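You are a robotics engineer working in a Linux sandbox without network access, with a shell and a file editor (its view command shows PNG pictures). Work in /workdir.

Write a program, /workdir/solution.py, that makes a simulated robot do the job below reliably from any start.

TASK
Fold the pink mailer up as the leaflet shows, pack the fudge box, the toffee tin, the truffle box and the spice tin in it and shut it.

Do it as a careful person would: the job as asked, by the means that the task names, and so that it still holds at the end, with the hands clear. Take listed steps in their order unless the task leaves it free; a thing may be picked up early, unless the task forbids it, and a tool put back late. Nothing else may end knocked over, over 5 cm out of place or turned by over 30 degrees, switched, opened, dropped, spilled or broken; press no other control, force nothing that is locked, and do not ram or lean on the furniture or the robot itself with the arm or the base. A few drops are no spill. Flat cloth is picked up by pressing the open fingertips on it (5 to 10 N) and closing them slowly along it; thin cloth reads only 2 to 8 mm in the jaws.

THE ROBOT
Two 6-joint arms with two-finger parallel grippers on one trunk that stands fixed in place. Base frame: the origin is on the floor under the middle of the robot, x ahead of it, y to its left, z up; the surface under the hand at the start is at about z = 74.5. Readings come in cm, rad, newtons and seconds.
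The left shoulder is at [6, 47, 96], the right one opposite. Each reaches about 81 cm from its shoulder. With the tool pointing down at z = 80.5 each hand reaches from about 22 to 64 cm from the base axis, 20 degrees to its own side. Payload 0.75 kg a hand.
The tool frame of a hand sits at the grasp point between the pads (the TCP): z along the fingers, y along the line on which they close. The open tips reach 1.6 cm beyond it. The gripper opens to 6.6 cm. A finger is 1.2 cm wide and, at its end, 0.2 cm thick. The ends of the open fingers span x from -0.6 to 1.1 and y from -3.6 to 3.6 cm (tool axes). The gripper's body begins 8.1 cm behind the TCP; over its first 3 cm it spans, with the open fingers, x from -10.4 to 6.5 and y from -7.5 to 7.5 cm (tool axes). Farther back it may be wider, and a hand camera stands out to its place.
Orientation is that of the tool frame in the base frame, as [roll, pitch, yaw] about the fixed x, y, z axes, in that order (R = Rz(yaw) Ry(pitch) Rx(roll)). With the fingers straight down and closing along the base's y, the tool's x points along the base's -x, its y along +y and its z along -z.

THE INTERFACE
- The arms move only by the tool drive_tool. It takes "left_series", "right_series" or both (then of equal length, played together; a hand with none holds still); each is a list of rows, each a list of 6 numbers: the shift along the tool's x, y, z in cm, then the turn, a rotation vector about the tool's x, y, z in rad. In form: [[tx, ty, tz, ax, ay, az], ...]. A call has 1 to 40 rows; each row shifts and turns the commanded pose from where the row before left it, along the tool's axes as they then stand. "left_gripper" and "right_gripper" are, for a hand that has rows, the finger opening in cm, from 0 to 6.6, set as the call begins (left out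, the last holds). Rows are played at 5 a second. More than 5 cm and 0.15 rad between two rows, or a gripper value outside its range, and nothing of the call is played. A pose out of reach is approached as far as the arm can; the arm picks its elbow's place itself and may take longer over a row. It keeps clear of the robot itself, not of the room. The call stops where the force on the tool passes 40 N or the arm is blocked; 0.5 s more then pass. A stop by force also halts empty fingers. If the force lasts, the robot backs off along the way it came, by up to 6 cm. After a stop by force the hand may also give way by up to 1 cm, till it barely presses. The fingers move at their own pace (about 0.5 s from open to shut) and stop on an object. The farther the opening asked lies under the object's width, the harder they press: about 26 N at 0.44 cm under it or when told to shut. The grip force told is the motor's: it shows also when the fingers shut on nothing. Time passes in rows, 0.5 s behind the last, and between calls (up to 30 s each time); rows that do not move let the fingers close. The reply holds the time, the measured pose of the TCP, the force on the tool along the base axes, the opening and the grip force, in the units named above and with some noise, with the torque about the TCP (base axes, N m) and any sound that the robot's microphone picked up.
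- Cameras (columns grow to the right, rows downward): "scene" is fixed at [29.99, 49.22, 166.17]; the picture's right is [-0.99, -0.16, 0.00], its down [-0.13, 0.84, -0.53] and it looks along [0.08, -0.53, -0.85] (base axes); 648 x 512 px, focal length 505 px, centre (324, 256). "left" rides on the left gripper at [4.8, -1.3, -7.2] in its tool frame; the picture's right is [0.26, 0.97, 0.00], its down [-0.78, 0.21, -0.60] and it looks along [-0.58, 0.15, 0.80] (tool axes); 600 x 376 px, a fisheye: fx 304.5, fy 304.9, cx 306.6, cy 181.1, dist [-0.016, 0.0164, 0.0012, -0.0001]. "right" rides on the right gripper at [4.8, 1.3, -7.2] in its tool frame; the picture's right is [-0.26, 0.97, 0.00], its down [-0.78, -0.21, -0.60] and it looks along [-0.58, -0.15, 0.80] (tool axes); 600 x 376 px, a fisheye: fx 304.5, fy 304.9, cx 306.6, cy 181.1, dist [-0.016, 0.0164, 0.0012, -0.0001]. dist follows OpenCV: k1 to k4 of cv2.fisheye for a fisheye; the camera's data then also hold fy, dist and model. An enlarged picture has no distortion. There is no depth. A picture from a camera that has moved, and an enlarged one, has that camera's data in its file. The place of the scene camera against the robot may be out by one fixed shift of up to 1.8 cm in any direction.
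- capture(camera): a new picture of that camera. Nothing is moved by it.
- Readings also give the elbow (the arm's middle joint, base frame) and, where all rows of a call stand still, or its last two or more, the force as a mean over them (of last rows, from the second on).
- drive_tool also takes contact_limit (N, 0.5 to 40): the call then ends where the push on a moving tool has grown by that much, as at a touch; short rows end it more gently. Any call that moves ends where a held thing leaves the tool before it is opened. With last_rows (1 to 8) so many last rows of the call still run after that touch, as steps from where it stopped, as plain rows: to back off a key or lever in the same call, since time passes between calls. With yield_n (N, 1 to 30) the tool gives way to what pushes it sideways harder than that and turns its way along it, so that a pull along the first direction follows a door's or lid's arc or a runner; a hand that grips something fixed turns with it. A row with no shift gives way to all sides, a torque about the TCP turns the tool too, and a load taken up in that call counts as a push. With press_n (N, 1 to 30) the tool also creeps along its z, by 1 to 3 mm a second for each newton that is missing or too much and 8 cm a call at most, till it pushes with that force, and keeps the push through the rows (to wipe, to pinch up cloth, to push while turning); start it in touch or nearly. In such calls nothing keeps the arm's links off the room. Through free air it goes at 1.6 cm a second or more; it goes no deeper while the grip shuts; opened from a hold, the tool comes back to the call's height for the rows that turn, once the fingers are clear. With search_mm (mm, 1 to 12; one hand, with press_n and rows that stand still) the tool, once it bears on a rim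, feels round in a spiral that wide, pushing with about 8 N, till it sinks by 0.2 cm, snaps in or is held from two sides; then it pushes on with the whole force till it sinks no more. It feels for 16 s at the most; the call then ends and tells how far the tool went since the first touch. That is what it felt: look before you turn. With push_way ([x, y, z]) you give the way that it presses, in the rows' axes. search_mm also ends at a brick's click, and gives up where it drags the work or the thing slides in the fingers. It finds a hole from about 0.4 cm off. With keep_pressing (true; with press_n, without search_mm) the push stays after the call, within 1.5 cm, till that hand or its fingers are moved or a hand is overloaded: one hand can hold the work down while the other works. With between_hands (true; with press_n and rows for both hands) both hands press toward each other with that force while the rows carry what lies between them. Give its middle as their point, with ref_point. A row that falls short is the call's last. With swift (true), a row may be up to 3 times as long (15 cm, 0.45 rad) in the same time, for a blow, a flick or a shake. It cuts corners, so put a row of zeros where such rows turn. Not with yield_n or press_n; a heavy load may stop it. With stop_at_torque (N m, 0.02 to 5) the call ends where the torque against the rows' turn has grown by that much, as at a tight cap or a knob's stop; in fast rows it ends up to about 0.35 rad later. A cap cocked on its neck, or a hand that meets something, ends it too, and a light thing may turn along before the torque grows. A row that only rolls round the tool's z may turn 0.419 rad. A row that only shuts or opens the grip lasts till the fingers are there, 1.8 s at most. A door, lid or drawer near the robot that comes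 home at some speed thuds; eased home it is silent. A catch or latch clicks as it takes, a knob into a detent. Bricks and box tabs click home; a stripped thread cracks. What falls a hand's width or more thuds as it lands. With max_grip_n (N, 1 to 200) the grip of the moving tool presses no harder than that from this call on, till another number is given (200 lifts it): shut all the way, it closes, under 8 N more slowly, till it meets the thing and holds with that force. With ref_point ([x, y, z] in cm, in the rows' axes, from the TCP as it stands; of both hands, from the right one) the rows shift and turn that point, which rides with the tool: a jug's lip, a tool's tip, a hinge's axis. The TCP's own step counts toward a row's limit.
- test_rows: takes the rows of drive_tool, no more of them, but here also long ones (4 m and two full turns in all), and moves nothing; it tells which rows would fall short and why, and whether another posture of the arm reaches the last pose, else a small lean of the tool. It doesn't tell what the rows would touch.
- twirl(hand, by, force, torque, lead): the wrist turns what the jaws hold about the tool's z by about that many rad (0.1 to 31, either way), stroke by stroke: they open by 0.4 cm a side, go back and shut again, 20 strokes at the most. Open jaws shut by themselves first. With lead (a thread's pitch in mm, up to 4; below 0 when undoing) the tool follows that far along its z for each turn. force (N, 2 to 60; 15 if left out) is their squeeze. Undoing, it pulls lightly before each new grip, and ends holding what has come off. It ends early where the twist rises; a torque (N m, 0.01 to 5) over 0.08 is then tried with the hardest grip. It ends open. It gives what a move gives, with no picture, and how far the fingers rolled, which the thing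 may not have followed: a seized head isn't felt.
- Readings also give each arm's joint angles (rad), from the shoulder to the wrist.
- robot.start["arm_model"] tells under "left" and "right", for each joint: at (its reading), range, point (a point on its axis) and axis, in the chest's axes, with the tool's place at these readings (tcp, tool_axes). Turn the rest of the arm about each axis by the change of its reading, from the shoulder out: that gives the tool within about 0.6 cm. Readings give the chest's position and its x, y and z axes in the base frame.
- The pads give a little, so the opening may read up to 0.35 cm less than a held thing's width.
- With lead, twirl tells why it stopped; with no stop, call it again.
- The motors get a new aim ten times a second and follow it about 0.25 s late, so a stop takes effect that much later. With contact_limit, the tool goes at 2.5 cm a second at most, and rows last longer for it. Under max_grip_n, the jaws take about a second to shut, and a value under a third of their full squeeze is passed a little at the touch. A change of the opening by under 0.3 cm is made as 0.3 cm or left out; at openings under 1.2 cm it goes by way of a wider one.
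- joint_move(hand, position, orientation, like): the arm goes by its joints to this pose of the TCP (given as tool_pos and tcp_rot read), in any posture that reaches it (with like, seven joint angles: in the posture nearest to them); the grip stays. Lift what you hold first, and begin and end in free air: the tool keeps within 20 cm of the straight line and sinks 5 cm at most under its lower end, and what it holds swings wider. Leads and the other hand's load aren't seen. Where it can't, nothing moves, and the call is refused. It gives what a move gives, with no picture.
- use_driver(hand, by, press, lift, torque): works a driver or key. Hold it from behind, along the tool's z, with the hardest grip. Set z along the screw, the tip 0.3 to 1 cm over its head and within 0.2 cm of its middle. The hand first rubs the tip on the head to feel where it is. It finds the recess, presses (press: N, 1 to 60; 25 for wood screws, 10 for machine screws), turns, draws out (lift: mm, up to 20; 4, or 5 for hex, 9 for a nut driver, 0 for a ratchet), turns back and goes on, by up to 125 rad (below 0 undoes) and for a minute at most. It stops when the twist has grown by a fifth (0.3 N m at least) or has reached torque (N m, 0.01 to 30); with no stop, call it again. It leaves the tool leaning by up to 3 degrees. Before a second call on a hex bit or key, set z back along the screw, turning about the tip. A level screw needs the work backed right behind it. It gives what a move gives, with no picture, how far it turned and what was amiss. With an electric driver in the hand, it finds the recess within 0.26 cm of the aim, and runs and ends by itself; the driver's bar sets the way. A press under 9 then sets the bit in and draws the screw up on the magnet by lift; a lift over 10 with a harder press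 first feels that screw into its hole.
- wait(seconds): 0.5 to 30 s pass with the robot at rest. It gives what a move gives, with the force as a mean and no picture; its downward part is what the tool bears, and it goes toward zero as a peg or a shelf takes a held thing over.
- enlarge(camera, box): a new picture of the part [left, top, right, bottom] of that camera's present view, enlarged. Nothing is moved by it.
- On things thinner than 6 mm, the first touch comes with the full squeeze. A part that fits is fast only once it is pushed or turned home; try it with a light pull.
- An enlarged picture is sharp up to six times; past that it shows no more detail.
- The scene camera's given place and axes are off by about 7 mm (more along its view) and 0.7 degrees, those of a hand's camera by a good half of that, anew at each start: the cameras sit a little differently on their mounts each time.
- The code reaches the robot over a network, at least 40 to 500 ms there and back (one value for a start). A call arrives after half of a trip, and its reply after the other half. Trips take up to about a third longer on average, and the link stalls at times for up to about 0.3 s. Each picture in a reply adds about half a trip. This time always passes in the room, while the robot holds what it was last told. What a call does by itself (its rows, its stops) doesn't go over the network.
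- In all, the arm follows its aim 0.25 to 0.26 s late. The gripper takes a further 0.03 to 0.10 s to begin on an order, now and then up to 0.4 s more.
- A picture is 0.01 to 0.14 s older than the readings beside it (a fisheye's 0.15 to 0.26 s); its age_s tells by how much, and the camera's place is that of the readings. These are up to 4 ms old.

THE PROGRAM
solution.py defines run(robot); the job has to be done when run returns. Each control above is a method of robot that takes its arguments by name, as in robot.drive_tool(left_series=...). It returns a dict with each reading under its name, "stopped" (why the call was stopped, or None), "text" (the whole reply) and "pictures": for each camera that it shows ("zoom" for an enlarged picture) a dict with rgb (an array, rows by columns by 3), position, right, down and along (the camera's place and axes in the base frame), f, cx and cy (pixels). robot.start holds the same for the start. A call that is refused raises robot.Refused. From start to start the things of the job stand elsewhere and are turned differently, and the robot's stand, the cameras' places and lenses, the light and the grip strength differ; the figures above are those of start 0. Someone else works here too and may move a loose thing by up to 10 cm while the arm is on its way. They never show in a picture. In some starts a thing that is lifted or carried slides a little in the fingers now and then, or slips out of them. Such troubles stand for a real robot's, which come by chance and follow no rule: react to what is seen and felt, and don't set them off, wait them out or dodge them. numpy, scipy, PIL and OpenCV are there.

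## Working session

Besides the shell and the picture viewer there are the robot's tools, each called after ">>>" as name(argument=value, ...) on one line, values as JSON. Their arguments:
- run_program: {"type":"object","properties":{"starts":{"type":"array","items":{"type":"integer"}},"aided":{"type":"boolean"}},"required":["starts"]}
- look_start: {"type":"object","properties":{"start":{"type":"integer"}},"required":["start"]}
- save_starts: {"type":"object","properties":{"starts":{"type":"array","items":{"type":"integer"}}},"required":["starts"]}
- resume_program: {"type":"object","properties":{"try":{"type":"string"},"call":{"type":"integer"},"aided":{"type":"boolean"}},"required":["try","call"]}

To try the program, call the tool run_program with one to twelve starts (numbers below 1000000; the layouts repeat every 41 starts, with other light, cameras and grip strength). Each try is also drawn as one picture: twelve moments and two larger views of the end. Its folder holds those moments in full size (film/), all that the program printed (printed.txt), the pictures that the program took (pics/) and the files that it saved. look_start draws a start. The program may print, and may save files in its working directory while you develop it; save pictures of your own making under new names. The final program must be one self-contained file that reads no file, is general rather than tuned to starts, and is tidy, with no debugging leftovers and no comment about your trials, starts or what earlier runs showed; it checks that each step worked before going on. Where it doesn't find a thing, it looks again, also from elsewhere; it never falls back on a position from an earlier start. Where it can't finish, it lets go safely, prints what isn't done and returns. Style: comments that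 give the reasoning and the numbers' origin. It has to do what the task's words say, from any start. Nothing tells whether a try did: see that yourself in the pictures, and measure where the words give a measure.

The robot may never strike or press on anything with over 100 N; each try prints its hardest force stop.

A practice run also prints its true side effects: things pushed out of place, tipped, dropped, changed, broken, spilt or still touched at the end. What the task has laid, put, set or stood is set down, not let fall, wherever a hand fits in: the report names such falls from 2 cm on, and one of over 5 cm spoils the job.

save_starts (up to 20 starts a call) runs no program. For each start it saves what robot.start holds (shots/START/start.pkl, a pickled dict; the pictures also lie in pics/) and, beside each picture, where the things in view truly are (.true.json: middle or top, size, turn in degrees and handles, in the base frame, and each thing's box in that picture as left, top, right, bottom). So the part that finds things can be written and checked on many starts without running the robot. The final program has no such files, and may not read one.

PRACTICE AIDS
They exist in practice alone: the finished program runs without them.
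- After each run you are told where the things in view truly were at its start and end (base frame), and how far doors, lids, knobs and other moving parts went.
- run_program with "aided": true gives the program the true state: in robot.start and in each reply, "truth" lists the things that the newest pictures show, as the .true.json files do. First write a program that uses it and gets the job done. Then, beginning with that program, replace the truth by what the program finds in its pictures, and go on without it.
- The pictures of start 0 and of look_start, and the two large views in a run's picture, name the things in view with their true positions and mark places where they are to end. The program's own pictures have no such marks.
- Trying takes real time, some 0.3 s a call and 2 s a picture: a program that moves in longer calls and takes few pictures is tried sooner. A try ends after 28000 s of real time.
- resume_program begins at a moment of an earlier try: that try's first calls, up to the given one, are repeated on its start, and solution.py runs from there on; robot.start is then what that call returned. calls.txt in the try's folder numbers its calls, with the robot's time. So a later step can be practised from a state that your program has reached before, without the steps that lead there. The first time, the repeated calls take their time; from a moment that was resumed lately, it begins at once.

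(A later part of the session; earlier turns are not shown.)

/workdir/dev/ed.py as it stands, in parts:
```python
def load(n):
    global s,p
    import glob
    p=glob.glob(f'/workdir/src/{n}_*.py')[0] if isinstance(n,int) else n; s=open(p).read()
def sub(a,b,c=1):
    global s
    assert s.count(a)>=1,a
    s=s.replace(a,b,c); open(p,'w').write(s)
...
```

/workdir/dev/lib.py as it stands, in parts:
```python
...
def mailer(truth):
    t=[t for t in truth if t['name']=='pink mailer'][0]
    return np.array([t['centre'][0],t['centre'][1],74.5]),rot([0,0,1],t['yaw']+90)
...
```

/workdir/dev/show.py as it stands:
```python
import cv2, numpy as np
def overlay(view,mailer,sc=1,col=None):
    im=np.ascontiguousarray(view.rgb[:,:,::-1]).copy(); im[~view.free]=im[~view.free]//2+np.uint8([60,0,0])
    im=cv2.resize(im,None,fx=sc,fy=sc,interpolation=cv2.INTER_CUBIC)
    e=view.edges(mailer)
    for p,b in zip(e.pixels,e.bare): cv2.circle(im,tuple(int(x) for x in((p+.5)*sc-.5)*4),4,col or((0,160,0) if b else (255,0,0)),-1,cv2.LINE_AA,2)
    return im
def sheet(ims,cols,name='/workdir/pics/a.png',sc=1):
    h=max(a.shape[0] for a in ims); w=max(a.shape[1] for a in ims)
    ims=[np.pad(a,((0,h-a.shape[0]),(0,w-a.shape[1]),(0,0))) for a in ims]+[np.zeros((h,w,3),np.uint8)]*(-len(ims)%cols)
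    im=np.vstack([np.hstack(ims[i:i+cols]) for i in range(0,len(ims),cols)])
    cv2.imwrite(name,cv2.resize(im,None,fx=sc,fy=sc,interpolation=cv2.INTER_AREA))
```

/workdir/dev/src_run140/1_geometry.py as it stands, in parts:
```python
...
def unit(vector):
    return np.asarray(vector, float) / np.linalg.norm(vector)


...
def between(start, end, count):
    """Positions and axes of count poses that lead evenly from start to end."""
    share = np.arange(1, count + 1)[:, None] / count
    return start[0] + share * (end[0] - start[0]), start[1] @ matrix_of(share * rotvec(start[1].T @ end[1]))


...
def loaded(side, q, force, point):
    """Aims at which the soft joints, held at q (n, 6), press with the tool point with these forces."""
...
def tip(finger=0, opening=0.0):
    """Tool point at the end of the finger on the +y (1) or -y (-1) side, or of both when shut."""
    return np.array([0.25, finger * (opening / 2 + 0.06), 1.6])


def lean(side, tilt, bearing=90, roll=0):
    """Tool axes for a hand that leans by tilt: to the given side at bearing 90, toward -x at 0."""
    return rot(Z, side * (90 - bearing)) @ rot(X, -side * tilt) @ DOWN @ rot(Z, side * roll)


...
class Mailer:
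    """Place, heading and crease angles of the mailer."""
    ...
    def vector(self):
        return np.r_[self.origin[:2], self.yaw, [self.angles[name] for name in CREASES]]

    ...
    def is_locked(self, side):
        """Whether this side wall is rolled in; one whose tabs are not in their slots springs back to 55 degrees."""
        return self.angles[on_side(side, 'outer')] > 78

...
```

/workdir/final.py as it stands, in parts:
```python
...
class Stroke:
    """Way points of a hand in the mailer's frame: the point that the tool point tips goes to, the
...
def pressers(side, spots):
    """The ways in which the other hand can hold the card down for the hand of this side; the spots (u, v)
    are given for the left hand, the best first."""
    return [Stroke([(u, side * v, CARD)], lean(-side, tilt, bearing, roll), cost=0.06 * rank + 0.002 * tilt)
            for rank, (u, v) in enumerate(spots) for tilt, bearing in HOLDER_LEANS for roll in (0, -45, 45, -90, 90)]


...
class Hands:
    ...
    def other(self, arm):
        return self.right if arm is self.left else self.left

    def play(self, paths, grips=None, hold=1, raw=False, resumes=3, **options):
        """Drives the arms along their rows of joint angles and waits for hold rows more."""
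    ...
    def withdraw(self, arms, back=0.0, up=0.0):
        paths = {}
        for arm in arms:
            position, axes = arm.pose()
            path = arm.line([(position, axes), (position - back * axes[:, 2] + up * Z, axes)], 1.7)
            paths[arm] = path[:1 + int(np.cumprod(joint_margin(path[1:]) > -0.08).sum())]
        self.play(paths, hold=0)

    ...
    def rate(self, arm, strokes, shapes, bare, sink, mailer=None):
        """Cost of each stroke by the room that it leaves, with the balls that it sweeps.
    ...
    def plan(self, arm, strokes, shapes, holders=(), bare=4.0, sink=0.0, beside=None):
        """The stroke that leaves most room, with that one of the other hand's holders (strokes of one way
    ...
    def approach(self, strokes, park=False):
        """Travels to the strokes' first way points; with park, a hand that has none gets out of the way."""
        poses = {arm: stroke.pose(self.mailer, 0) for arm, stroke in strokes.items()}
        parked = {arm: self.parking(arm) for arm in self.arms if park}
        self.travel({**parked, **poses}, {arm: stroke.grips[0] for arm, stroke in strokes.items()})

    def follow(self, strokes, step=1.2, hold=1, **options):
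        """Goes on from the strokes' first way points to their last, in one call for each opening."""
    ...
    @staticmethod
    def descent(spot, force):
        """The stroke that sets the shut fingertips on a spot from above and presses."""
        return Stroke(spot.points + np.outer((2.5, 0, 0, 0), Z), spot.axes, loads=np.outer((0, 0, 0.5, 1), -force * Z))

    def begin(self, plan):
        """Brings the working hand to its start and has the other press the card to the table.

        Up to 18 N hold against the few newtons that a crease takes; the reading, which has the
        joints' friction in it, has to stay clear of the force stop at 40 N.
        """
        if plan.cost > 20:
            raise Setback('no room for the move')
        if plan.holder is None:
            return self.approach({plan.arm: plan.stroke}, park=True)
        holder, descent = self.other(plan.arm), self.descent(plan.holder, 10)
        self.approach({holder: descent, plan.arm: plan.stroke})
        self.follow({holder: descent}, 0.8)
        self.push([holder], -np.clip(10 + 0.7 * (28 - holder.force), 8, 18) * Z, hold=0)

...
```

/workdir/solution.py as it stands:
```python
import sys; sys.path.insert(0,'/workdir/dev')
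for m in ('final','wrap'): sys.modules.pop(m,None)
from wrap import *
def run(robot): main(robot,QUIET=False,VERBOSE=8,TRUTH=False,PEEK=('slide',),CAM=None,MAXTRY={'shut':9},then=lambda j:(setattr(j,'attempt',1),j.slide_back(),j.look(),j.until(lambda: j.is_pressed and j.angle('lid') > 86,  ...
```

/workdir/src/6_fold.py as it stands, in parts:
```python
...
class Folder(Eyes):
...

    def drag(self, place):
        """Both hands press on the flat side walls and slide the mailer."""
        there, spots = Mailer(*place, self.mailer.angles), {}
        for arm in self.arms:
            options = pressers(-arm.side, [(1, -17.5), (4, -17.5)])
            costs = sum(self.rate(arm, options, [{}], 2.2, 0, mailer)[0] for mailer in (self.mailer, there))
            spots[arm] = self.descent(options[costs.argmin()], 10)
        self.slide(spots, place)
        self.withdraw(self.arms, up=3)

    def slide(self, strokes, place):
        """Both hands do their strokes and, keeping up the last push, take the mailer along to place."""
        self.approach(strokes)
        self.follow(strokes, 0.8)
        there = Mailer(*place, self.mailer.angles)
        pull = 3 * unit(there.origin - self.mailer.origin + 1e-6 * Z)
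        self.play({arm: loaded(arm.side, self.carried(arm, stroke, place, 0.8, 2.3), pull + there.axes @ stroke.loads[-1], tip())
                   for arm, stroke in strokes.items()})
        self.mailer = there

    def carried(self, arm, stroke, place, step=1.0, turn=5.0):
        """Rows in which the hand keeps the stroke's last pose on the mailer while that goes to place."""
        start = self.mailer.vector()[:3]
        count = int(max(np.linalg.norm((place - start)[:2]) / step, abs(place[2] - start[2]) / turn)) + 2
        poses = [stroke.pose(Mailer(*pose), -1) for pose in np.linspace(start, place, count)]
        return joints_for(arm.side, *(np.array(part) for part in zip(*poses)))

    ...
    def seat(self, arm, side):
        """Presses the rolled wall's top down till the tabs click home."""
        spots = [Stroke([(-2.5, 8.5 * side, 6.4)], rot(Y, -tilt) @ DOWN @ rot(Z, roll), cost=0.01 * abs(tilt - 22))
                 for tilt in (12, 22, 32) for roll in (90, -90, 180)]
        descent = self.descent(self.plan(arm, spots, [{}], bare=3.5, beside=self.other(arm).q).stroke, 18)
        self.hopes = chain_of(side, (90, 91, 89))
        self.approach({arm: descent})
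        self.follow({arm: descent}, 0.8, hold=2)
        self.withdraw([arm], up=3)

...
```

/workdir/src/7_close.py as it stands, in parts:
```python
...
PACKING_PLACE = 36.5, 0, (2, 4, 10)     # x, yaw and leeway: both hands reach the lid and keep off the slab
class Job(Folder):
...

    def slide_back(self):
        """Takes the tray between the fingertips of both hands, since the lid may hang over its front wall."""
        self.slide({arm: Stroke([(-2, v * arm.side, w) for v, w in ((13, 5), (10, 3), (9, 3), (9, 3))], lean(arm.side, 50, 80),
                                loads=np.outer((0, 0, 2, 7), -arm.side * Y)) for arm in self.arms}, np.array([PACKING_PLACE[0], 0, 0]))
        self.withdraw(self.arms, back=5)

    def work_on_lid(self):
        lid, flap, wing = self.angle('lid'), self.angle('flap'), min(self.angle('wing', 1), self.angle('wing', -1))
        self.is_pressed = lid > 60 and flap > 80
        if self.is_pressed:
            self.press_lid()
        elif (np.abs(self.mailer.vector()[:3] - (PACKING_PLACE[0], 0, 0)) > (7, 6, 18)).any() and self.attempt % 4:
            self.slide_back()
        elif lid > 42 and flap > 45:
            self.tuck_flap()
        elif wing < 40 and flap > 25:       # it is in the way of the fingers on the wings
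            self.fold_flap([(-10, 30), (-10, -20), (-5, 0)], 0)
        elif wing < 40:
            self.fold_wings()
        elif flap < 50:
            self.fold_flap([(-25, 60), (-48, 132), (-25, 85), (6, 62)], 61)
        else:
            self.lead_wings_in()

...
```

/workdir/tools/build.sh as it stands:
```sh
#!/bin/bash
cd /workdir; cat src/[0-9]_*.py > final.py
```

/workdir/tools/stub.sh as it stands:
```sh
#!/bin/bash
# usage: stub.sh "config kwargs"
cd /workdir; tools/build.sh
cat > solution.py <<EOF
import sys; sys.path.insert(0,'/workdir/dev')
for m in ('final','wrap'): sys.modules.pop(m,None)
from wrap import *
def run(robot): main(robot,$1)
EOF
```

```bash
cd /workdir; cat > /tmp/w/e.py <<'EOF'
from ed import *
load(6)
between("    def drag(self, place):", "    def carried(", '''    def drag(self, place):
        """Both hands slide the mailer: they press on its flat side walls, or take the finished tray between them."""
        there, spots, is_tray = Mailer(*place, self.mailer.angles), {}, self.mailer.is_locked(-1)
        for arm in self.arms:
            options, force = pressers(-arm.side, [(1, -17.5), (4, -17.5)]), -10 * Z
            if is_tray:
                options, force = [Stroke([(0, 9 * arm.side, 3)], lean(arm.side, tilt, bearing, roll))
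                                  for tilt in (42, 52) for bearing in (80, 95, 110, 125) for roll in (0, 90, -90)], -7 * arm.side * Y
            costs = sum(self.rate(arm, options, [{}], 2.2, 0, mailer)[0] for mailer in (self.mailer, there))
            spots[arm] = self.pressing(options[costs.argmin()], force)
        self.approach(spots)
        self.follow(spots, 0.8)
        pull = 3 * unit(there.origin - self.mailer.origin + 1e-6 * Z)
        self.play({arm: loaded(arm.side, self.carried(arm, spot, place, 0.8, 2.3), pull + there.axes @ spot.loads[-1], tip())
                   for arm, spot in spots.items()})
        self.mailer = there
        self.withdraw(self.arms, back=4 * is_tray, up=3 - 2 * is_tray)

''')
sub("""        descent = self.descent(self.plan(arm, spots, [{}], bare=3.5, beside=self.other(arm).q).stroke, 18)
""", """        descent = self.pressing(self.plan(arm, spots, [{}], bare=3.5, beside=self.other(arm).q).stroke, -18 * Z)
""")
load(4)
sub('''    def descent(spot, force):
        """The stroke that sets the shut fingertips on a spot from above and presses."""
        return Stroke(spot.points + np.outer((2.5, 0, 0, 0), Z), spot.axes, loads=np.outer((0, 0, 0.5, 1), -force * Z))
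''', '''    def pressing(spot, force):
        """The stroke that sets the shut fingertips on a spot and presses with this force."""
        return Stroke(spot.points - np.outer((2.5, 0, 0, 0), unit(force)), spot.axes, loads=np.outer((0, 0, 0.5, 1), force))
''')
sub("self.descent(plan.holder, 10)", "self.pressing(plan.holder, -10 * Z)")
load(7)
between("    def slide_back(self):", "    def work_on_lid(", "")
sub("""        elif (np.abs(self.mailer.vector()[:3] - (PACKING_PLACE[0], 0, 0)) > (7, 6, 18)).any() and self.attempt % 4:
            self.slide_back()
""", """        elif (np.abs(self.mailer.vector()[:3] - home) > (7, 6, 18)).any() and self.attempt % 4:
            self.drag(home)     # a wing that caught on its wall has pushed the tray away; every fourth go does without
""")
sub("""        self.is_pressed = lid > 60 and flap > 80
""", """        self.is_pressed, home = lid > 60 and flap > 80, np.array([PACKING_PLACE[0], 0, 0])
""")
EOF
tools/py /tmp/w/e.py; grep -n "descent\b" src/*.py; grep -n -A22 "^class Mailer" src/1_geometry.py | tail -9; grep -n "SLAB" src/1_geometry.py; sed -n '/def drag/,/def carried/p' src/6_fold.py | tail -5;  sed -n '/def press_lid/,/def shut/p' src/7_close.py
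tools/stub.sh "QUIET=False,VERBOSE=8,TRUTH=False,PEEK=('drag',),CAM=None,MAXTRY={'shut':9},then=lambda j:(j.drag(np.array([36.5,0,0])),j.look(),j.until(lambda: j.is_pressed and j.angle('lid') > 86, j.work_on_lid, 'x', 14))"
```

```text
src/4_motion.py:352:        holder, descent = self.other(plan.arm), self.pressing(plan.holder, -10 * Z)
src/4_motion.py:353:        self.approach({holder: descent, plan.arm: plan.stroke})
src/4_motion.py:354:        self.follow({holder: descent}, 0.8)
src/6_fold.py:395:        descent = self.pressing(self.plan(arm, spots, [{}], bare=3.5, beside=self.other(arm).q).stroke, -18 * Z)
src/6_fold.py:397:        self.approach({arm: descent})
src/6_fold.py:398:        self.follow({arm: descent}, 0.8, hold=2)
330-    def folded(self, angles):
331-        return Mailer(*self.origin[:2], self.yaw, {**self.angles, **angles})
332-
333-    def is_locked(self, side):
334-        """Whether this side wall is rolled in; one whose tabs are not in their slots springs back to 55 degrees."""
335-        return self.angles[on_side(side, 'outer')] > 78
336-
337-    def trued(self):
338-        """With the locked side walls square, and the ears that are hidden in them too."""
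19:SLAB_FACE, SLAB_BOTTOM, SLAB_TOP = 17.35, 76.0, 81.3    # the plate that the arms stand on
                   for arm, spot in spots.items()})
        self.mailer = there
        self.withdraw(self.arms, back=4 * is_tray, up=3 - 2 * is_tray)

    def carried(self, arm, stroke, place, step=1.0, turn=5.0):
    def press_lid(self):
        stroke = Stroke([(-3.5, -2, 12), (-3.9, -2, 8), (-3.9, -2, 6.4), (-3.9, -2, 6.1), (-3.9, -2, 6.1)], lean(-1, 15, 60),
                        loads=np.outer((0, 1, 2, 6, 14), -Z))
        self.hopes = {'lid': 91, 'flap': 89, 'left wing': 90, 'right wing': 90}
        self.approach({self.right: stroke}, park=True)
        self.follow({self.right: stroke}, 0.6, hold=3)
        self.withdraw([self.right], up=5)

    def work_on_lid(self):
        lid, flap, wing = self.angle('lid'), self.angle('flap'), min(self.angle('wing', 1), self.angle('wing', -1))
        self.is_pressed, home = lid > 60 and flap > 80, np.array([PACKING_PLACE[0], 0, 0])
        if self.is_pressed:
            self.press_lid()
        elif (np.abs(self.mailer.vector()[:3] - home) > (7, 6, 18)).any() and self.attempt % 4:
            self.drag(home)     # a wing that caught on its wall has pushed the tray away; every fourth go does without
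        elif lid > 42 and flap > 45:
            self.tuck_flap()
        elif wing < 40 and flap > 25:       # it is in the way of the fingers on the wings
            self.fold_flap([(-10, 30), (-10, -20), (-5, 0)], 0)
        elif wing < 40:
            self.fold_wings()
        elif flap < 50:
            self.fold_flap([(-25, 60), (-48, 132), (-25, 85), (6, 62)], 61)
        else:
            self.lead_wings_in()

    def shut(self):
```

```bash
cd /workdir; sed -i 's/np.array(\[PACKING_PLACE\[0\], 0, 0\])/np.array([PACKING_PLACE[0], 0, self.nearest_turn(0)])/' src/7_close.py; tools/build.sh; grep -n "nearest_turn(0)" final.py
```

```text
1974:        self.is_pressed, home = lid > 60 and flap > 80, np.array([PACKING_PLACE[0], 0, self.nearest_turn(0)])
```

>>> resume_program(try="140_start17", call=370, aided=true)

```text
start 17: the program ran to its end; ended at 1087 s after 78 calls; force stops 1, the hardest at 42 N; side effects: none; picture: runs/143_start17/film.png
truly, at the start (base frame, cm): pink mailer middle [29.1, 5.5, 74.6], turned -90.0 degrees; fudge box middle [45.1, 36.4, 76.3], turned 102.0 degrees; pink mailer inside top [29.5, 5.5, 74.8], turned -90.0 degrees; toffee tin middle [36.2, 35.2, 76.3], turned 91.0 degrees; truffle box middle [38.6, -27.6, 76.3], turned 168.0 degrees; spice tin middle [36.1, -36.3, 76.3], turned 157.0 degrees; pink mailer right back ear middle [37.5, -5.9, 74.6], turned to 0.0 degrees (shut 90.0, open 0.0); pink mailer right inner wall middle [29.1, -13.1, 74.6], turned to 0.0 degrees (shut 90.0, open 0.0); pink mailer right wall top middle [29.1, -9.9, 74.6], turned to 0.0 degrees (shut 90.0, open 0.0); pink mailer right lid wing middle [46.2, -4.8, 74.6], turned to 0.0 degrees (shut 90.0, open 0.0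); pink mailer right outer wall middle [29.1, -6.7, 74.6], turned to -0.0 degrees (shut 90.0, open 0.0); pink mailer left outer wall middle [29.1, 17.8, 74.6], turned to -0.0 degrees (shut 90.0, open 0.0); second sweets board middle [37.4, -32.0, 74.9], turned 164.0 degrees; pink mailer left back ear middle [37.5, 17.0, 74.6], turned to 0.0 degrees (shut 90.0, open 0.0); pink mailer left wall top middle [29.1, 21.0, 74.6], turned to 0.0 degrees (shut 90.0, open 0.0); pink mailer back wall middle [37.7, 5.6, 74.6], turned to -0.0 degrees (shut 90.0, open 0.0)
truly, at the end (base frame, cm): pink mailer middle [33.4, 0.4, 74.6], turned -90.0 degrees; spice tin middle [31.5, -0.2, 75.8], turned -103.0 degrees; pink mailer left wall top middle [33.4, 9.4, 80.4], turned to 92.7 degrees (shut 90.0, open 0.0); pink mailer lid middle [33.7, 0.4, 81.8], turned to 76.0 degrees (shut 90.0, open 0.0); pink mailer left lid wing middle [33.1, 8.6, 79.7], turned to 88.5 degrees (shut 90.0, open 0.0); pink mailer tuck flap middle [28.2, 0.4, 80.5], turned to 99.8 degrees (shut 90.0, open 0.0); pink mailer left inner wall middle [33.4, 9.0, 77.6], turned to 86.6 degrees (shut 90.0, open 0.0); pink mailer left outer wall middle [33.4, 9.7, 77.6], turned to 89.5 degrees (shut 90.0, open 0.0); pink mailer front wall middle [27.7, 0.4, 77.5], turned to 89.7 degrees (shut 90.0, open 0.0); pink mailer back wall middle [39.0, 0.3, 77.6], turned to 90.1 degrees (shut 90.0, open 0.0); pink mailer right wall top middle [33.4, -8.7, 80.4], turned to 92.4 degrees (shut 90.0, open 0.0); pink mailer right lid wing middle [33.1, -7.9, 79.7], turned to 88.5 degrees (shut 90.0, open 0.0); pink mailer right front ear middle [30.2, -8.6, 77.4], turned to 89.5 degrees (shut 90.0, open 0.0); pink mailer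 right outer wall middle [33.4, -9.0, 77.6], turned to 89.5 degrees (shut 90.0, open 0.0); first sweets board middle [40.7, 35.8, 74.9], turned 98.0 degrees; second sweets board middle [37.4, -32.0, 74.9], turned 164.0 degrees
truly, parts that move: pink mailer right back ear turns from 90 (shut) to 0 (open) degrees: 0 at the start, 0 to 0 on the way, 0 at the end; pink mailer right inner wall turns from 90 (shut) to 0 (open) degrees: 0 at the start, 0 to 86.8 on the way, 86.8 at the end; pink mailer right wall top turns from 90 (shut) to 0 (open) degrees: 0 at the start, 0 to 92.8 on the way, 92.4 at the end; pink mailer right lid wing turns from 90 (shut) to 0 (open) degrees: 0 at the start, 0 to 88.5 on the way, 88.5 at the end; pink mailer right outer wall turns from 90 (shut) to 0 (open) degrees: -0 at the start, -0 to 90.5 on the way, 89.5 at the end; pink mailer left outer wall turns from 90 (shut) to 0 (open) degrees: -0 at the start, -0 to 90.5 on the way, 89.5 at the end; pink mailer left back ear turns from 90 (shut) to 0 (open) degrees: 0 at the start, 0 to 0 on the way, 0 at the end; pink mailer left wall top turns from 90 (shut) to 0 (open) degrees: 0 at the start, 0 to 92.9 on the way, 92.7 at the end
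resumed 370 0.004 shut [24.0,-1.7,4] front=91 back=90 lid=4 flap=59 LO=90 LT=90 LI=90 LB=90 LF=90 LW=59 RO=90 RT=90 RI=90 RB=90 RF=90 RW=58
     372 follow l[0.6 9.4 2.9]g0.0 r[ 0.3 -9.5  2.9]g0.0 [24.1,-1.3,4] back=91 RT=93 RI=86
     373 drag l[14.2 10.   3. ]g0.0 r[12.5 -8.7  2.9]g0.0 [36.8,0.5,0 TILT1] back=91 RT=93 RI=86
 377 t904 [36.9,0.5,0]  | 0.65  
lead_wings_in 0 l0.1 r0.1:  383 t924 [27.6,-1.0,4] lid=17 RW=66 | 0.29 [-0.2 -0.7 -3.7] VIS lid=11/17 flap=52/62 LW=66/55
 386 t931 [27.6,-1.0,4] RW=66 | 0.47 [ 0.2 -0.5 -0.2] VIS lid=19/4
   NOTE 387 left hand w 18 (row 18: the arm would meet the robot's body; short by 0.4 cm and 0.14 rad)
drag 1: Trying again: an arm fell short
   anchor left [  2  22   1 -17   6   9] [ 0 20  3 -9  1  9]
   anchor right [ 15 -33  27 -33 -12  28] [ 4  0 18 -6 -6  9]
 396 t954 [27.6,-1.0,4] lid=4 | 0.44  VIS lid=18/4 flap=70/59
     398 follow l[0.2 9.6 2.3]g0.0 r[ 0.6 -9.6  2.5]g0.0 [27.6,-0.8,3] back=91 LT=93 LI=86 LW=55 RT=93 RI=87 RW=66
     399 drag l[10.2 10.3  2.4]g0.0 r[ 9.  -8.7  2.4]g0.0 [36.6,0.7,-2] back=91 LT=93 LI=86 LW=55 RT=93 RI=87 RW=65
drag 2:  403 t971 [36.6,0.7,-2] lid=4 flap=59 | 0.48  VIS lid=22/4 flap=71/59 LW=40/55 RW=56/65
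lead_wings_in 3 l0.0 r0.1:  409 t992 [34.3,1.0,-5] lid=40 flap=57 LW=87 RW=87 | 0.52  VIS flap=78/57
lead_wings_in 4 l0.0 r0.2:  415 t1012 [33.8,0.7,-5] lid=51 flap=57 | 0.59  
   NOTE 420 stopped in row 8 (right hand): the held thing left the tool; the comma
tuck_flap 5 r0.5:  427 t1044 [33.8,0.9,-1] lid=75 flap=100 | 0.55  VIS lid=70/75 RW=83/88
press_lid 6:  433 t1058 [33.8,0.9,-1] lid=76 RW=88 | 0.67 [ 0.3 -0.5  0.1] 
press_lid 7:  439 t1070 [33.8,0.9,-1]  | 0.55 [ 0.5 -0.5  0.2] 
   NOTE 441
press_lid 8: Trying again: stopped in row 14 (right hand): the force on the tool passed its limit at 42 N (the readings are from after the stop); the commanded pose is now the measured one
 448 t1087 [33.4,0.4,0]  | 0.56  VIS flap=94/100
ABORT
```

View /workdir/runs/143_start17/film.png

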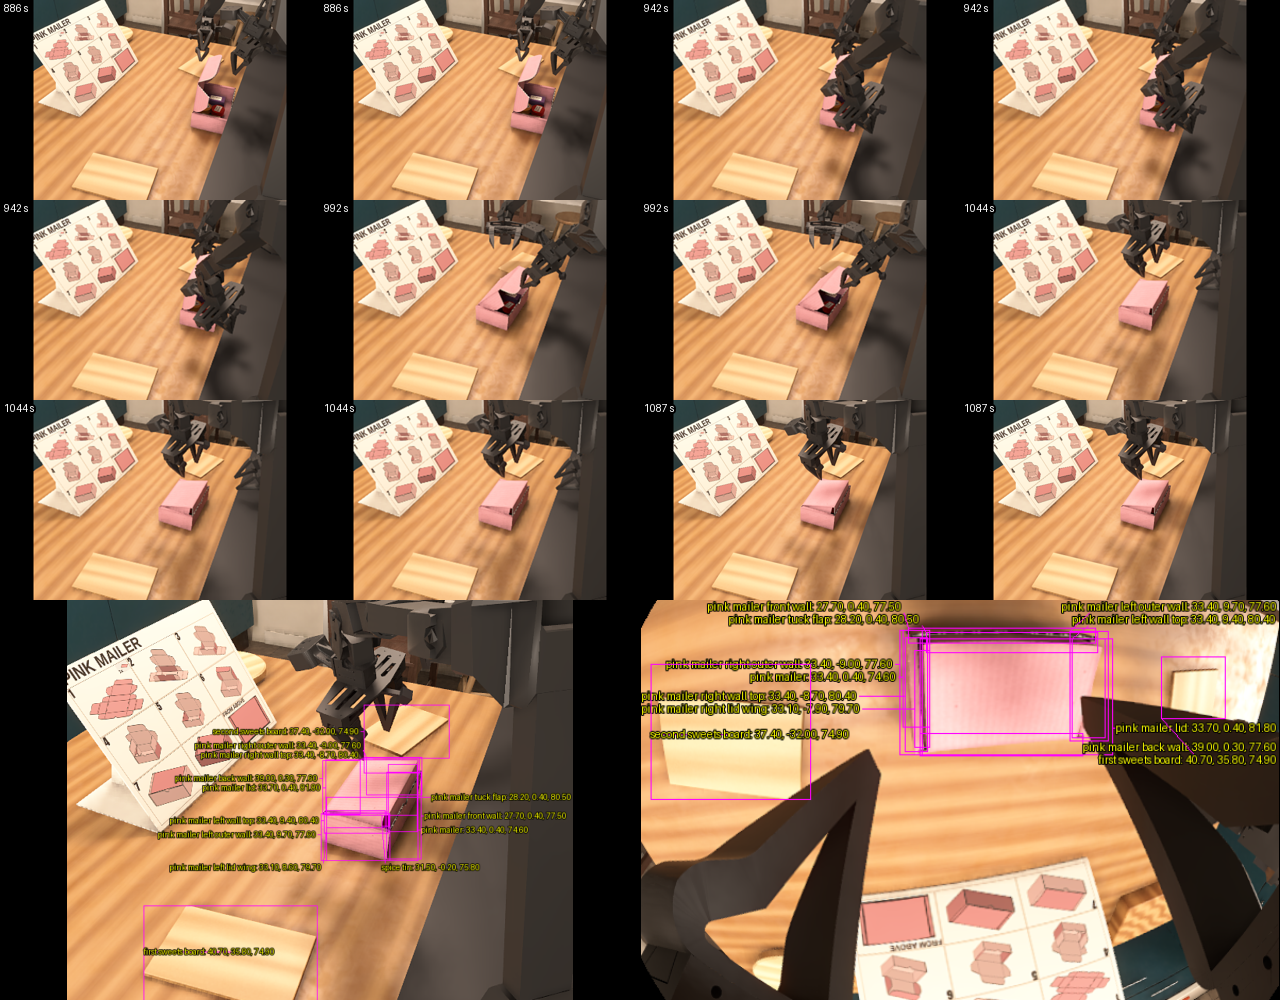

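```bash
cd /workdir; ls runs/143_start17/ runs/143_start17/pics | head -80; cat dev/logs.py | head -30
```

```text
runs/143_start17/:
calls.txt
film
film.png
final_used.txt
look377.pkl
look383.pkl
look386.pkl
look396.pkl
look403.pkl
look409.pkl
look415.pkl
look427.pkl
look433.pkl
look439.pkl
look448.pkl
pics
printed.txt
solution.py

runs/143_start17/pics:
421_right.json
421_right.png
427_left.json
427_left.png
428_right.json
428_right.png
433_left.json
433_left.png
434_right.json
434_right.png
436_left.json
436_left.png
437_right.json
437_right.png
447_left.json
447_left.png
448_right.json
448_right.png
454_left.json
454_left.png
455_right.json
455_right.png
461_left.json
461_left.png
462_right.json
462_right.png
467_left.json
467_left.png
468_right.json
468_right.png
480_left.json
480_left.png
481_right.json
481_right.png
486_left.json
486_left.png
487_right.json
487_right.png
492_left.json
492_left.png
493_right.json
493_right.png
501_left.json
501_left.png
502_right.json
502_right.png
from wrap import *
from show import *
import glob
def mkview(a):
    pic={**a['pic'],'rgb':cv2.imdecode(a['pic']['rgb'],1)}
    arm=pickle.loads(a['arm']); fix([arm]); return F.View(arm,pic,pickle.loads(a['other']))
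def run_dir(r): return f"/workdir/runs/{r}" if os.path.isdir(f"/workdir/runs/{r}") else sorted(glob.glob(f'/workdir/runs/{"" if r=="last" else r}*'))[-1]
def load(r,n,kind='look'):
    d=pickle.load(open(f'{run_dir(r)}/{kind}{int(n):03d}.pkl','rb')); d['V']=[mkview(a) for a in d['views']]; return d
if __name__=='__main__':
    ims=[]
    for n in sys.argv[3:]:
        d=load(sys.argv[1],n); m,f,_=F.interpret(d['V'],d['before'],d['hopes'],d['errors']); print(n,fmt(m),round(f,2),'| truth',fmt(d['truth']))
        ims+=[overlay(v,m) for v in d['V']]
    sheet(ims,2,sc=float(sys.argv[2]))
```

```bash
cd /workdir; cat > /tmp/w/t.py <<'EOF'
import sys; sys.path.insert(0,'/workdir/dev')
from logs import *
for r,ns in (('140_start17',(331,354,361,370,423)),('143_start17',(377,383,386,403,409,415,427,448))):
  for n in ns:
    d=pickle.load(open(f'/workdir/runs/{r}/look{n:03d}.pkl','rb')); T=d['truth']; out=[]
    for t in d['raw']:
        if t['name'] in('fudge box','toffee tin','truffle box','spice tin'):
            out.append(f"{t['name'][:5]}{'' if t['n']>=n-1 else '~'} {(np.array(t['centre'])-T.origin)@T.axes} {(t['yaw']-T.yaw+90)%180-90:.0f} {t.get('tilt','')}")
    print(n,*out)
d=pickle.load(open(f'/workdir/runs/143_start17/look448.pkl','rb'))
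for t in d['raw']:
    if any(k in t['name'] for k in('wing','flap',' lid')): print({k:v for k,v in t.items() if k!='box'})
EOF
tools/py /tmp/w/t.py; tools/py dev/logs.py 143_start17 1.0 448 403
```

```text
331 fudge [-0.4  5.4  1.3] 2 0 toffe [ 2.9 -0.1  1.3] 32 0 truff [ 0.  -5.6  1.3] 0 0 spice [-1.8 -0.3  1.3] 81 0
354 fudge [-0.5  5.3  1.3] 2 0 toffe [ 2.8 -0.2  1.3] 31 0 truff [-0.1 -5.7  1.3] -1 0 spice [-1.9 -0.3  1.3] 81 0
361 fudge [0.3 5.6 1.3] 0 0 toffe [ 3.1 -0.2  1.3] 31 0 truff [ 0.3 -6.1  1.3] 0 0 spice [-1.4 -0.3  1.3] 80 0
370 fudge [0.3 5.6 1.3] 0 0 toffe [ 3.1 -0.2  1.3] 31 0 truff [ 0.3 -6.1  1.3] 0 0 spice [-1.4 -0.3  1.3] 80 0
423 fudge [0.2 5.8 1.3] 0 0 toffe [2.9 0.1 1.3] 30 0 truff [-0.1 -6.4  1.3] 0 0 spice [-2.  -0.2  1.3] 79 0
377 fudge [0.2 5.6 1.3] 0 0 toffe [ 3.1 -0.1  1.3] 32 0 truff [ 0.3 -6.1  1.3] 0 0 spice [-1.5 -0.3  1.3] 80 0
383 fudge [0.7 5.9 1.3] -1 0 toffe [ 3.2 -0.2  1.3] 33 0 truff [ 0.4 -6.6  1.3] 0 0 spice [-1.4 -0.7  1.3] 81 0
386 fudge [0.7 5.9 1.3] -1 0 toffe [ 3.2 -0.2  1.3] 33 0 truff [ 0.4 -6.6  1.3] 0 0 spice [-1.4 -0.7  1.3] 81 0
403 fudge [0.6 5.9 1.3] 0 0 toffe [ 2.7 -0.4  1.3] 32 0 truff [-0.2 -6.6  1.3] 0 0 spice [-1.9 -0.7  1.3] 79 0
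409 fudge [1.4 6.2 1.3] -2 0 toffe [ 3.  -0.2  1.3] 30 0 truff [-0.1 -6.5  1.3] 0 0 spice [-1.9 -0.7  1.3] 78 0
415 fudge [1.4 6.3 1.3] -3 0 toffe [ 3.  -0.1  1.3] 30 0 truff [-0.1 -6.5  1.3] 0 0 spice [-1.9 -0.6  1.3] 77 0
427 fudge [1.4 6.1 1.3] -4 0 toffe [ 3.  -0.2  1.3] 30 0 truff [-0.1 -6.6  1.3] 0 0 spice [-2.  -0.7  1.3] 78 0
448 fudge [1.5 6.2 1.3] -3 0 toffe [ 3.1 -0.1  1.3] 29 0 truff [-0.1 -6.6  1.3] 0 0 spice [-1.9 -0.6  1.3] 77 0
{'name': 'pink mailer right lid wing', 'centre': [33.1, -7.9, 79.7], 'handles': [[31.5, -7.9, 78.1]], 'moves': 'turns', 'axis': [0.97, 0.0, -0.24], 'pivot': [33.8, -7.8, 81.7], 'now': 88.5, 'shut_open': [90.0, 0.0], 'n': 448}
{'name': 'pink mailer left lid wing', 'centre': [33.1, 8.6, 79.7], 'handles': [[31.5, 8.7, 78.1]], 'moves': 'turns', 'axis': [-0.97, 0.0, 0.24], 'pivot': [33.9, 8.6, 81.7], 'now': 88.5, 'shut_open': [90.0, 0.0], 'n': 448}
{'name': 'pink mailer lid', 'centre': [33.7, 0.4, 81.8], 'moves': 'turns', 'axis': [0.0, -1.0, 0.0], 'pivot': [39.0, 0.3, 80.4], 'now': 76.0, 'shut_open': [90.0, 0.0], 'n': 448}
{'name': 'pink mailer tuck flap', 'centre': [28.2, 0.4, 80.5], 'handles': [[28.1, 0.4, 78.8]], 'moves': 'turns', 'axis': [0.0, -1.0, 0.0], 'pivot': [28.4, 0.4, 83.1], 'now': 99.8, 'shut_open': [90.0, 0.0], 'n': 448}
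448 [33.4,-0.0,-0] front=92 back=89 lid=77 flap=94 LO=89 LT=90 LI=90 LB=90 LF=90 LW=87 RO=86 RT=89 RI=89 RB=90 RF=90 RW=89 0.56 | truth [33.4,0.4,0] front=90 back=90 lid=76 flap=100 LO=90 LT=93 LI=87 LB=90~ LF=90~ LW=88 RO=90 RT=92 RI=87 RB=90~ RF=90 RW=88
403 [36.7,0.4,-2] front=94 back=87 lid=22 flap=71 LO=90 LT=88 LI=88 LB=91 LF=90 LW=40 RO=89 RT=91 RI=92 RB=93 RF=91 RW=56 0.48 | truth [36.6,0.7,-2] front=90 back=91 lid=4 flap=59 LO=90 LT=93 LI=86 LB=90~ LF=90 LW=55 RO=90 RT=93 RI=87 RB=90~ RF=90 RW=65
```

View /workdir/pics/a.png

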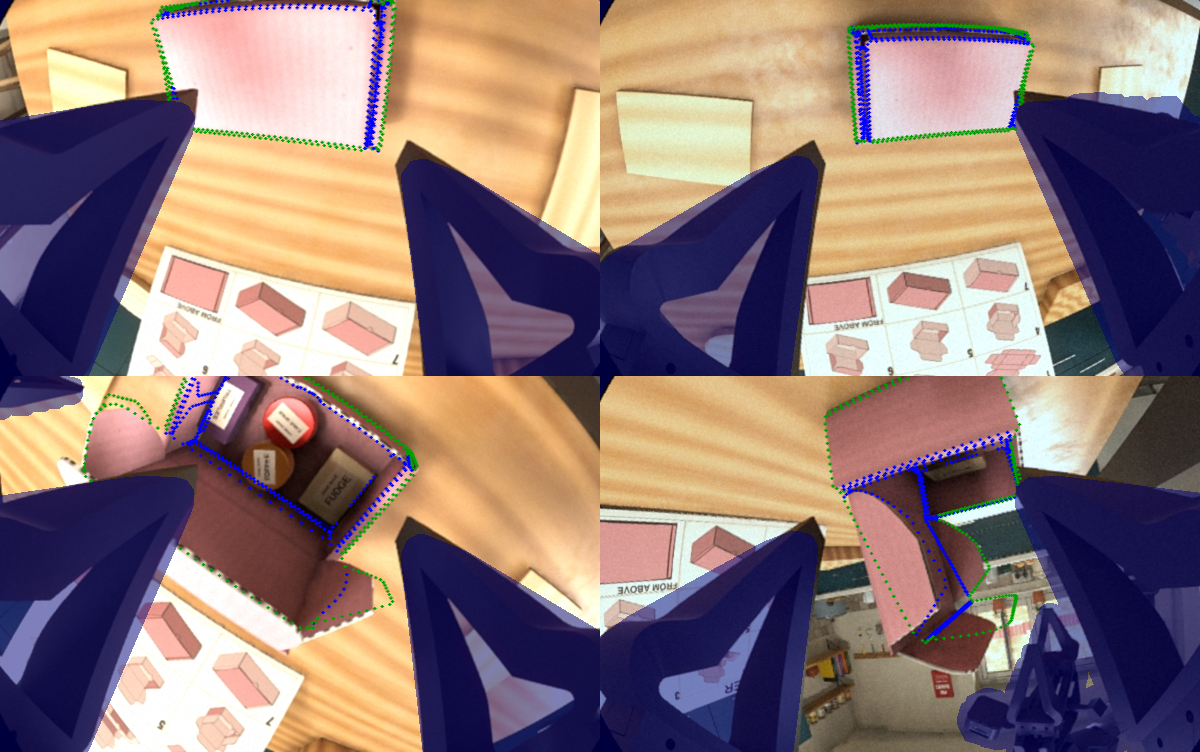

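```bash
cd /workdir; tools/stub.sh "QUIET=False,VERBOSE=8,TRUTH=False,PEEK=('lead_wings_in',),SPLIT=('lead_wings_in',),CAM='scene',FORCES=True,then=lambda j:(j.lead_wings_in(),)"; sed -n 352,356p runs/140_start17/calls.txt; for r in 0 2 4 6 8 9 13 16 19; do grep -h "^lead_wings_in\|^fold_flap" runs/140_start$r/log.txt | cut -c1-130; done
```

```text
352 822.8 s drive_tool
353 822.9 s capture
354 823.0 s capture
355 832.9 s drive_tool
356 838.5 s drive_tool
fold_flap 1 r2.1:  362 t876 [37.2,0.8,359] flap=59 LW=45 | 0.66  
lead_wings_in 2 l0.1 r0.1:  368 t901 [35.1,0.3,360] lid=42 LW=87 RW=87 | 0.56  VIS RO=84/90
lead_wings_in 3 l0.1 r0.1:  374 t923 [34.8,0.4,362] lid=50 | 0.58  
fold_flap 1 r2.1:  388 t895 [38.1,0.0,360] flap=61 LW=45 | 0.60  
lead_wings_in 2 l0.1 r0.1:  395 t926 [33.9,0.1,367] lid=50 LW=88 RW=88 | 0.66  VIS RW=95/88
fold_flap 1 r2.0:  347 t850 [37.5,0.8,362] flap=60 LW=45 | 0.67  
lead_wings_in 2 l0.1 r0.1:  353 t878 [35.3,0.7,362] lid=45 LW=88 RW=88 | 0.61  
fold_flap 1 r2.5:  368 t915 [38.3,0.2,359] flap=61 LW=45 | 0.59  
lead_wings_in 2 l0.0 r0.1:  375 t945 [36.4,0.2,359] lid=46 LW=88 RW=88 | 0.70 [-0.5  0.1  0.7] 
fold_flap 1 r2.2:  343 t947 [37.1,0.3,361] flap=61 LW=45 | 0.64  
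lead_wings_in 2 l0.1 r0.1:  349 t971 [35.2,0.1,360] lid=48 LW=88 RW=88 | 0.68  
fold_flap 1 r2.0:  386 t933 [37.8,0.2,364] flap=60 LW=44 | 0.58  VIS LW=56/44
lead_wings_in 2 l0.1 r0.1:  392 t955 [35.8,0.5,362] lid=51 LW=88 RW=88 | 0.64 [-0.3 -0.5 -0.6] 
fold_flap 1 r2.0:  414 t961 [38.1,0.1,3] flap=61 LW=44 | 0.69 [-0.   0.5 -0.6] 
lead_wings_in 2 l0.1 r0.3:  420 t986 [36.3,-0.2,7] lid=46 LW=88 RW=88 | 0.63  
fold_flap 1 r2.1:  359 t995 [37.0,0.2,2] flap=61 LW=44 | 0.65  
lead_wings_in 2 l0.1 r0.1:  365 t1024 [34.9,0.1,1] lid=49 LW=88 RW=88 | 0.59  
fold_flap 1 r2.2:  518 t1172 [37.5,1.1,0] lid=-8 flap=61 LW=46 | 0.60  
lead_wings_in 2 l0.2 r0.2:  524 t1195 [34.9,1.0,3] lid=46 LW=88 RW=88 | 0.65 ±LW9 [-0.  -0.5 -0.2] VIS LW=126/88
```

>>> resume_program(try="140_start17", call=354, aided=true)

```text
start 17: the program ran to its end; ended at 864 s after 40 calls; force stops 0; side effects: none; picture: runs/144_start17/film.png
truly, at the start (base frame, cm): pink mailer middle [29.1, 5.5, 74.6], turned -90.0 degrees; fudge box middle [45.1, 36.4, 76.3], turned 102.0 degrees; pink mailer inside top [29.5, 5.5, 74.8], turned -90.0 degrees; toffee tin middle [36.2, 35.2, 76.3], turned 91.0 degrees; truffle box middle [38.6, -27.6, 76.3], turned 168.0 degrees; spice tin middle [36.1, -36.3, 76.3], turned 157.0 degrees; pink mailer right back ear middle [37.5, -5.9, 74.6], turned to 0.0 degrees (shut 90.0, open 0.0); pink mailer right inner wall middle [29.1, -13.1, 74.6], turned to 0.0 degrees (shut 90.0, open 0.0); pink mailer right wall top middle [29.1, -9.9, 74.6], turned to 0.0 degrees (shut 90.0, open 0.0); pink mailer right lid wing middle [46.2, -4.8, 74.6], turned to 0.0 degrees (shut 90.0, open 0.0); pink mailer right outer wall middle [29.1, -6.7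, 74.6], turned to -0.0 degrees (shut 90.0, open 0.0); pink mailer left outer wall middle [29.1, 17.8, 74.6], turned to -0.0 degrees (shut 90.0, open 0.0); second sweets board middle [37.4, -32.0, 74.9], turned 164.0 degrees; pink mailer left back ear middle [37.5, 17.0, 74.6], turned to 0.0 degrees (shut 90.0, open 0.0); pink mailer left wall top middle [29.1, 21.0, 74.6], turned to 0.0 degrees (shut 90.0, open 0.0); pink mailer back wall middle [37.7, 5.6, 74.6], turned to -0.0 degrees (shut 90.0, open 0.0)
truly, at the end (base frame, cm): pink mailer middle [35.9, -0.1, 74.6], turned -90.0 degrees; fudge box middle [35.5, 5.3, 75.8], turned -178.0 degrees; pink mailer inside top [36.3, -0.1, 74.8], turned -90.0 degrees; toffee tin middle [38.7, -0.3, 75.8], turned -148.0 degrees; truffle box middle [35.9, -5.8, 75.8], turned -1.0 degrees; spice tin middle [34.1, -0.4, 75.8], turned -99.0 degrees; pink mailer right lid wing middle [35.9, -8.4, 82.6], turned to 87.8 degrees (shut 90.0, open 0.0); pink mailer left lid wing middle [35.8, 8.2, 82.6], turned to 87.7 degrees (shut 90.0, open 0.0); pink mailer right wall top middle [36.0, -9.1, 80.4], turned to 92.9 degrees (shut 90.0, open 0.0); pink mailer left wall top middle [35.9, 9.0, 80.4], turned to 91.0 degrees (shut 90.0, open 0.0); pink mailer lid middle [37.3, -0.1, 84.1], turned to 47.2 degrees (shut 90.0, open 0.0); pink mailer right back ear middle [39.1, -9.1, 77.4], turned to 89.5 degrees (shut 90.0, open 0.0); pink mailer left back ear middle [38.9, 9.0, 77.4], turned to 89.5 degrees (shut 90.0, open 0.0); pink mailer right outer wall middle [36.0, -9.4, 77.6], turned to 89.5 degrees (shut 90.0, open 0.0); pink mailer right inner wall middle [36.0, -8.7, 77.6], turned to 86.4 degrees (shut 90.0, open 0.0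); pink mailer left outer wall middle [35.8, 9.3, 77.6], turned to 89.5 degrees (shut 90.0, open 0.0)
truly, parts that move: pink mailer right back ear turns from 90 (shut) to 0 (open) degrees: 0 at the start, 0 to 90 on the way, 89.5 at the end; pink mailer right inner wall turns from 90 (shut) to 0 (open) degrees: 0 at the start, -0.3 to 109.1 on the way, 86.4 at the end; pink mailer right wall top turns from 90 (shut) to 0 (open) degrees: 0 at the start, -0.4 to 99.4 on the way, 92.9 at the end; pink mailer right lid wing turns from 90 (shut) to 0 (open) degrees: 0 at the start, -0.6 to 119.9 on the way, 87.8 at the end; pink mailer right outer wall turns from 90 (shut) to 0 (open) degrees: -0 at the start, -0 to 90.5 on the way, 89.5 at the end; pink mailer left outer wall turns from 90 (shut) to 0 (open) degrees: -0 at the start, -4.3 to 90.3 on the way, 89.5 at the end; pink mailer left back ear turns from 90 (shut) to 0 (open) degrees: 0 at the start, -0.3 to 89.8 on the way, 89.5 at the end; pink mailer left wall top turns from 90 (shut) to 0 (open) degrees: 0 at the start, -0.5 to 92.4 on the way, 91 at the end
 5  10  19   4 -13  -4] rF[17. 10.  1.] lag[-10  27   0  -2   1   2]
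     370 follow l[ 0.8  6.5 12.4]g3.4 r[ 0.9 -6.5 12.3]g3.4 [36.0,0.1,1] lid=20 LW=98 RT=93 RI=86 RW=120 lF[14. -7. -2.] lag[ 6 19  1  2  4 -1] rF[15.  6.  1.] lag[-12  27  -8  -2  10   4]
     372 follow l[-0.1  6.5 11.9]g3.4 r[ 0.1 -6.4 11.8]g3.4 [36.0,0.1,1] lid=27 LW=97 RT=93 RI=86 RW=120 lF[11. -7. -3.] lag[ 4 16  3  3  2 -5] rF[14.  7. -0.] lag[-11  22  -7   0   7   5]
     374 follow l[-0.8  6.4 11. ]g3.4 r[-0.7 -6.4 11.2]g3.4 [36.0,0.1,1] lid=35 LW=98 RT=93 RI=86 RW=119 lF[11. -7. -3.] lag[ 2 18  2  1  1 -3] rF[14.  8.  1.] lag[-10  19  -4   5   6   0]
     376 follow l[-1.5  6.5 10.1]g3.4 r[-1.4 -6.4 10.4]g3.4 [36.0,0.1,1] lid=43 LW=94 RT=93 RI=86 RW=119 lF[10. -6. -4.] lag[ 0 15  9  1 -7 -3] rF[12.  6. -0.] lag[-7 17 -5  3  9  3]
     378 follow l[-1.9  6.4  9.3]g3.4 r[-1.8 -6.4  9.5]g3.4 [36.0,0.1,1] lid=51 LW=96 RT=93 RI=86 RW=119 lF[11. -7. -4.] lag[  0  18   0   7   0 -16] rF[12.  7. -1.] lag[-3 17 -6 -5  5 16]
     380 follow l[-2.1  6.9  8.5]g3.4 r[-2.1 -6.8  8.6]g3.4 [36.0,0.1,1] lid=58 LW=88 RT=93 RI=86 RW=109 lF[ 4. -4.  2.] lag[ -7  -8   1   0  -2 -12] rF[6. 5. 3.] lag[  1  -8   0  21   1 -11]
     382 follow l[-2.1  8.4  8.2]g3.4 r[-2.1 -8.3  8.4]g3.4 [35.9,-0.1,0] LW=88 RT=93 RI=86 RW=88 lF[ 9. -8. -5.] lag[-8 15  3 -8 -5 -6] rF[11. 10. -3.] lag[ 1 17 -8 11  7  2]
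     384 follow l[-2.4  8.3  7.4]g3.4 r[-2.3 -8.4  7.5]g3.4 [35.9,-0.1,0] LW=88 RT=93 RI=86 RW=88 lF[ 3. -2.  5.] lag[ -3 -18   2 -15  -4   2] rF[4. 3. 6.] lag[ -1 -17  -5   4   1   7]
     386 follow l[-2.5  8.3  6.3]g3.4 r[-2.4 -8.3  7.1]g3.3 [35.9,-0.1,0] LW=89 RT=93 RI=86 RW=89 lF[ 3. -1.  7.] lag[ -4 -22   0 -11  -3  -2] rF[-1. -6. 19.] lag[ -4 -36  -7   6  17  15]
     388 follow l[-2.2  8.6  7.4]g3.4 r[-2.4 -8.6  7.7]g3.4 [35.9,-0.1,0] LW=88 RT=93 RI=86 RW=88 lF[-1.  0. -7.] lag[ -9  12  17 -14 -17   9] rF[-4. -1. -5.] lag[ 2 11 15  8 -3  0]
     390 follow l[-1.6  8.6  9.1]g3.4 r[-1.8 -8.5  9.1]g3.4 [35.9,-0.1,0] LW=88 RT=93 RI=86 RW=88 lF[-2. -0. -8.] lag[ -5  14  17  -8 -11   2] rF[-2. -1. -7.] lag[ 5 16 15  7 -5 -6]
     392 follow l[-0.6  8.5 11. ]g3.4 r[-0.8 -8.5 11. ]g3.4 [35.9,-0.1,0] lid=47 LW=88 RT=93 RI=86 RW=88 lF[-9.  8.  1.] lag[ -5 -19  16  -7 -11  -2] rF[-12.  -8.   2.] lag[  1 -16  15   8  -1  -4]
     394 follow l[ 1.3  9.4 12.7]g3.4 r[ 1.2 -9.4 12.8]g3.4 [35.9,-0.1,0] lid=47 LW=88 RT=93 RI=86 RW=88 lF[-2.  0. -6.] lag[ -5  12  20 -13 -14   7] rF[-4. -2. -6.] lag[ 1 16 14 11  0 -9]
```

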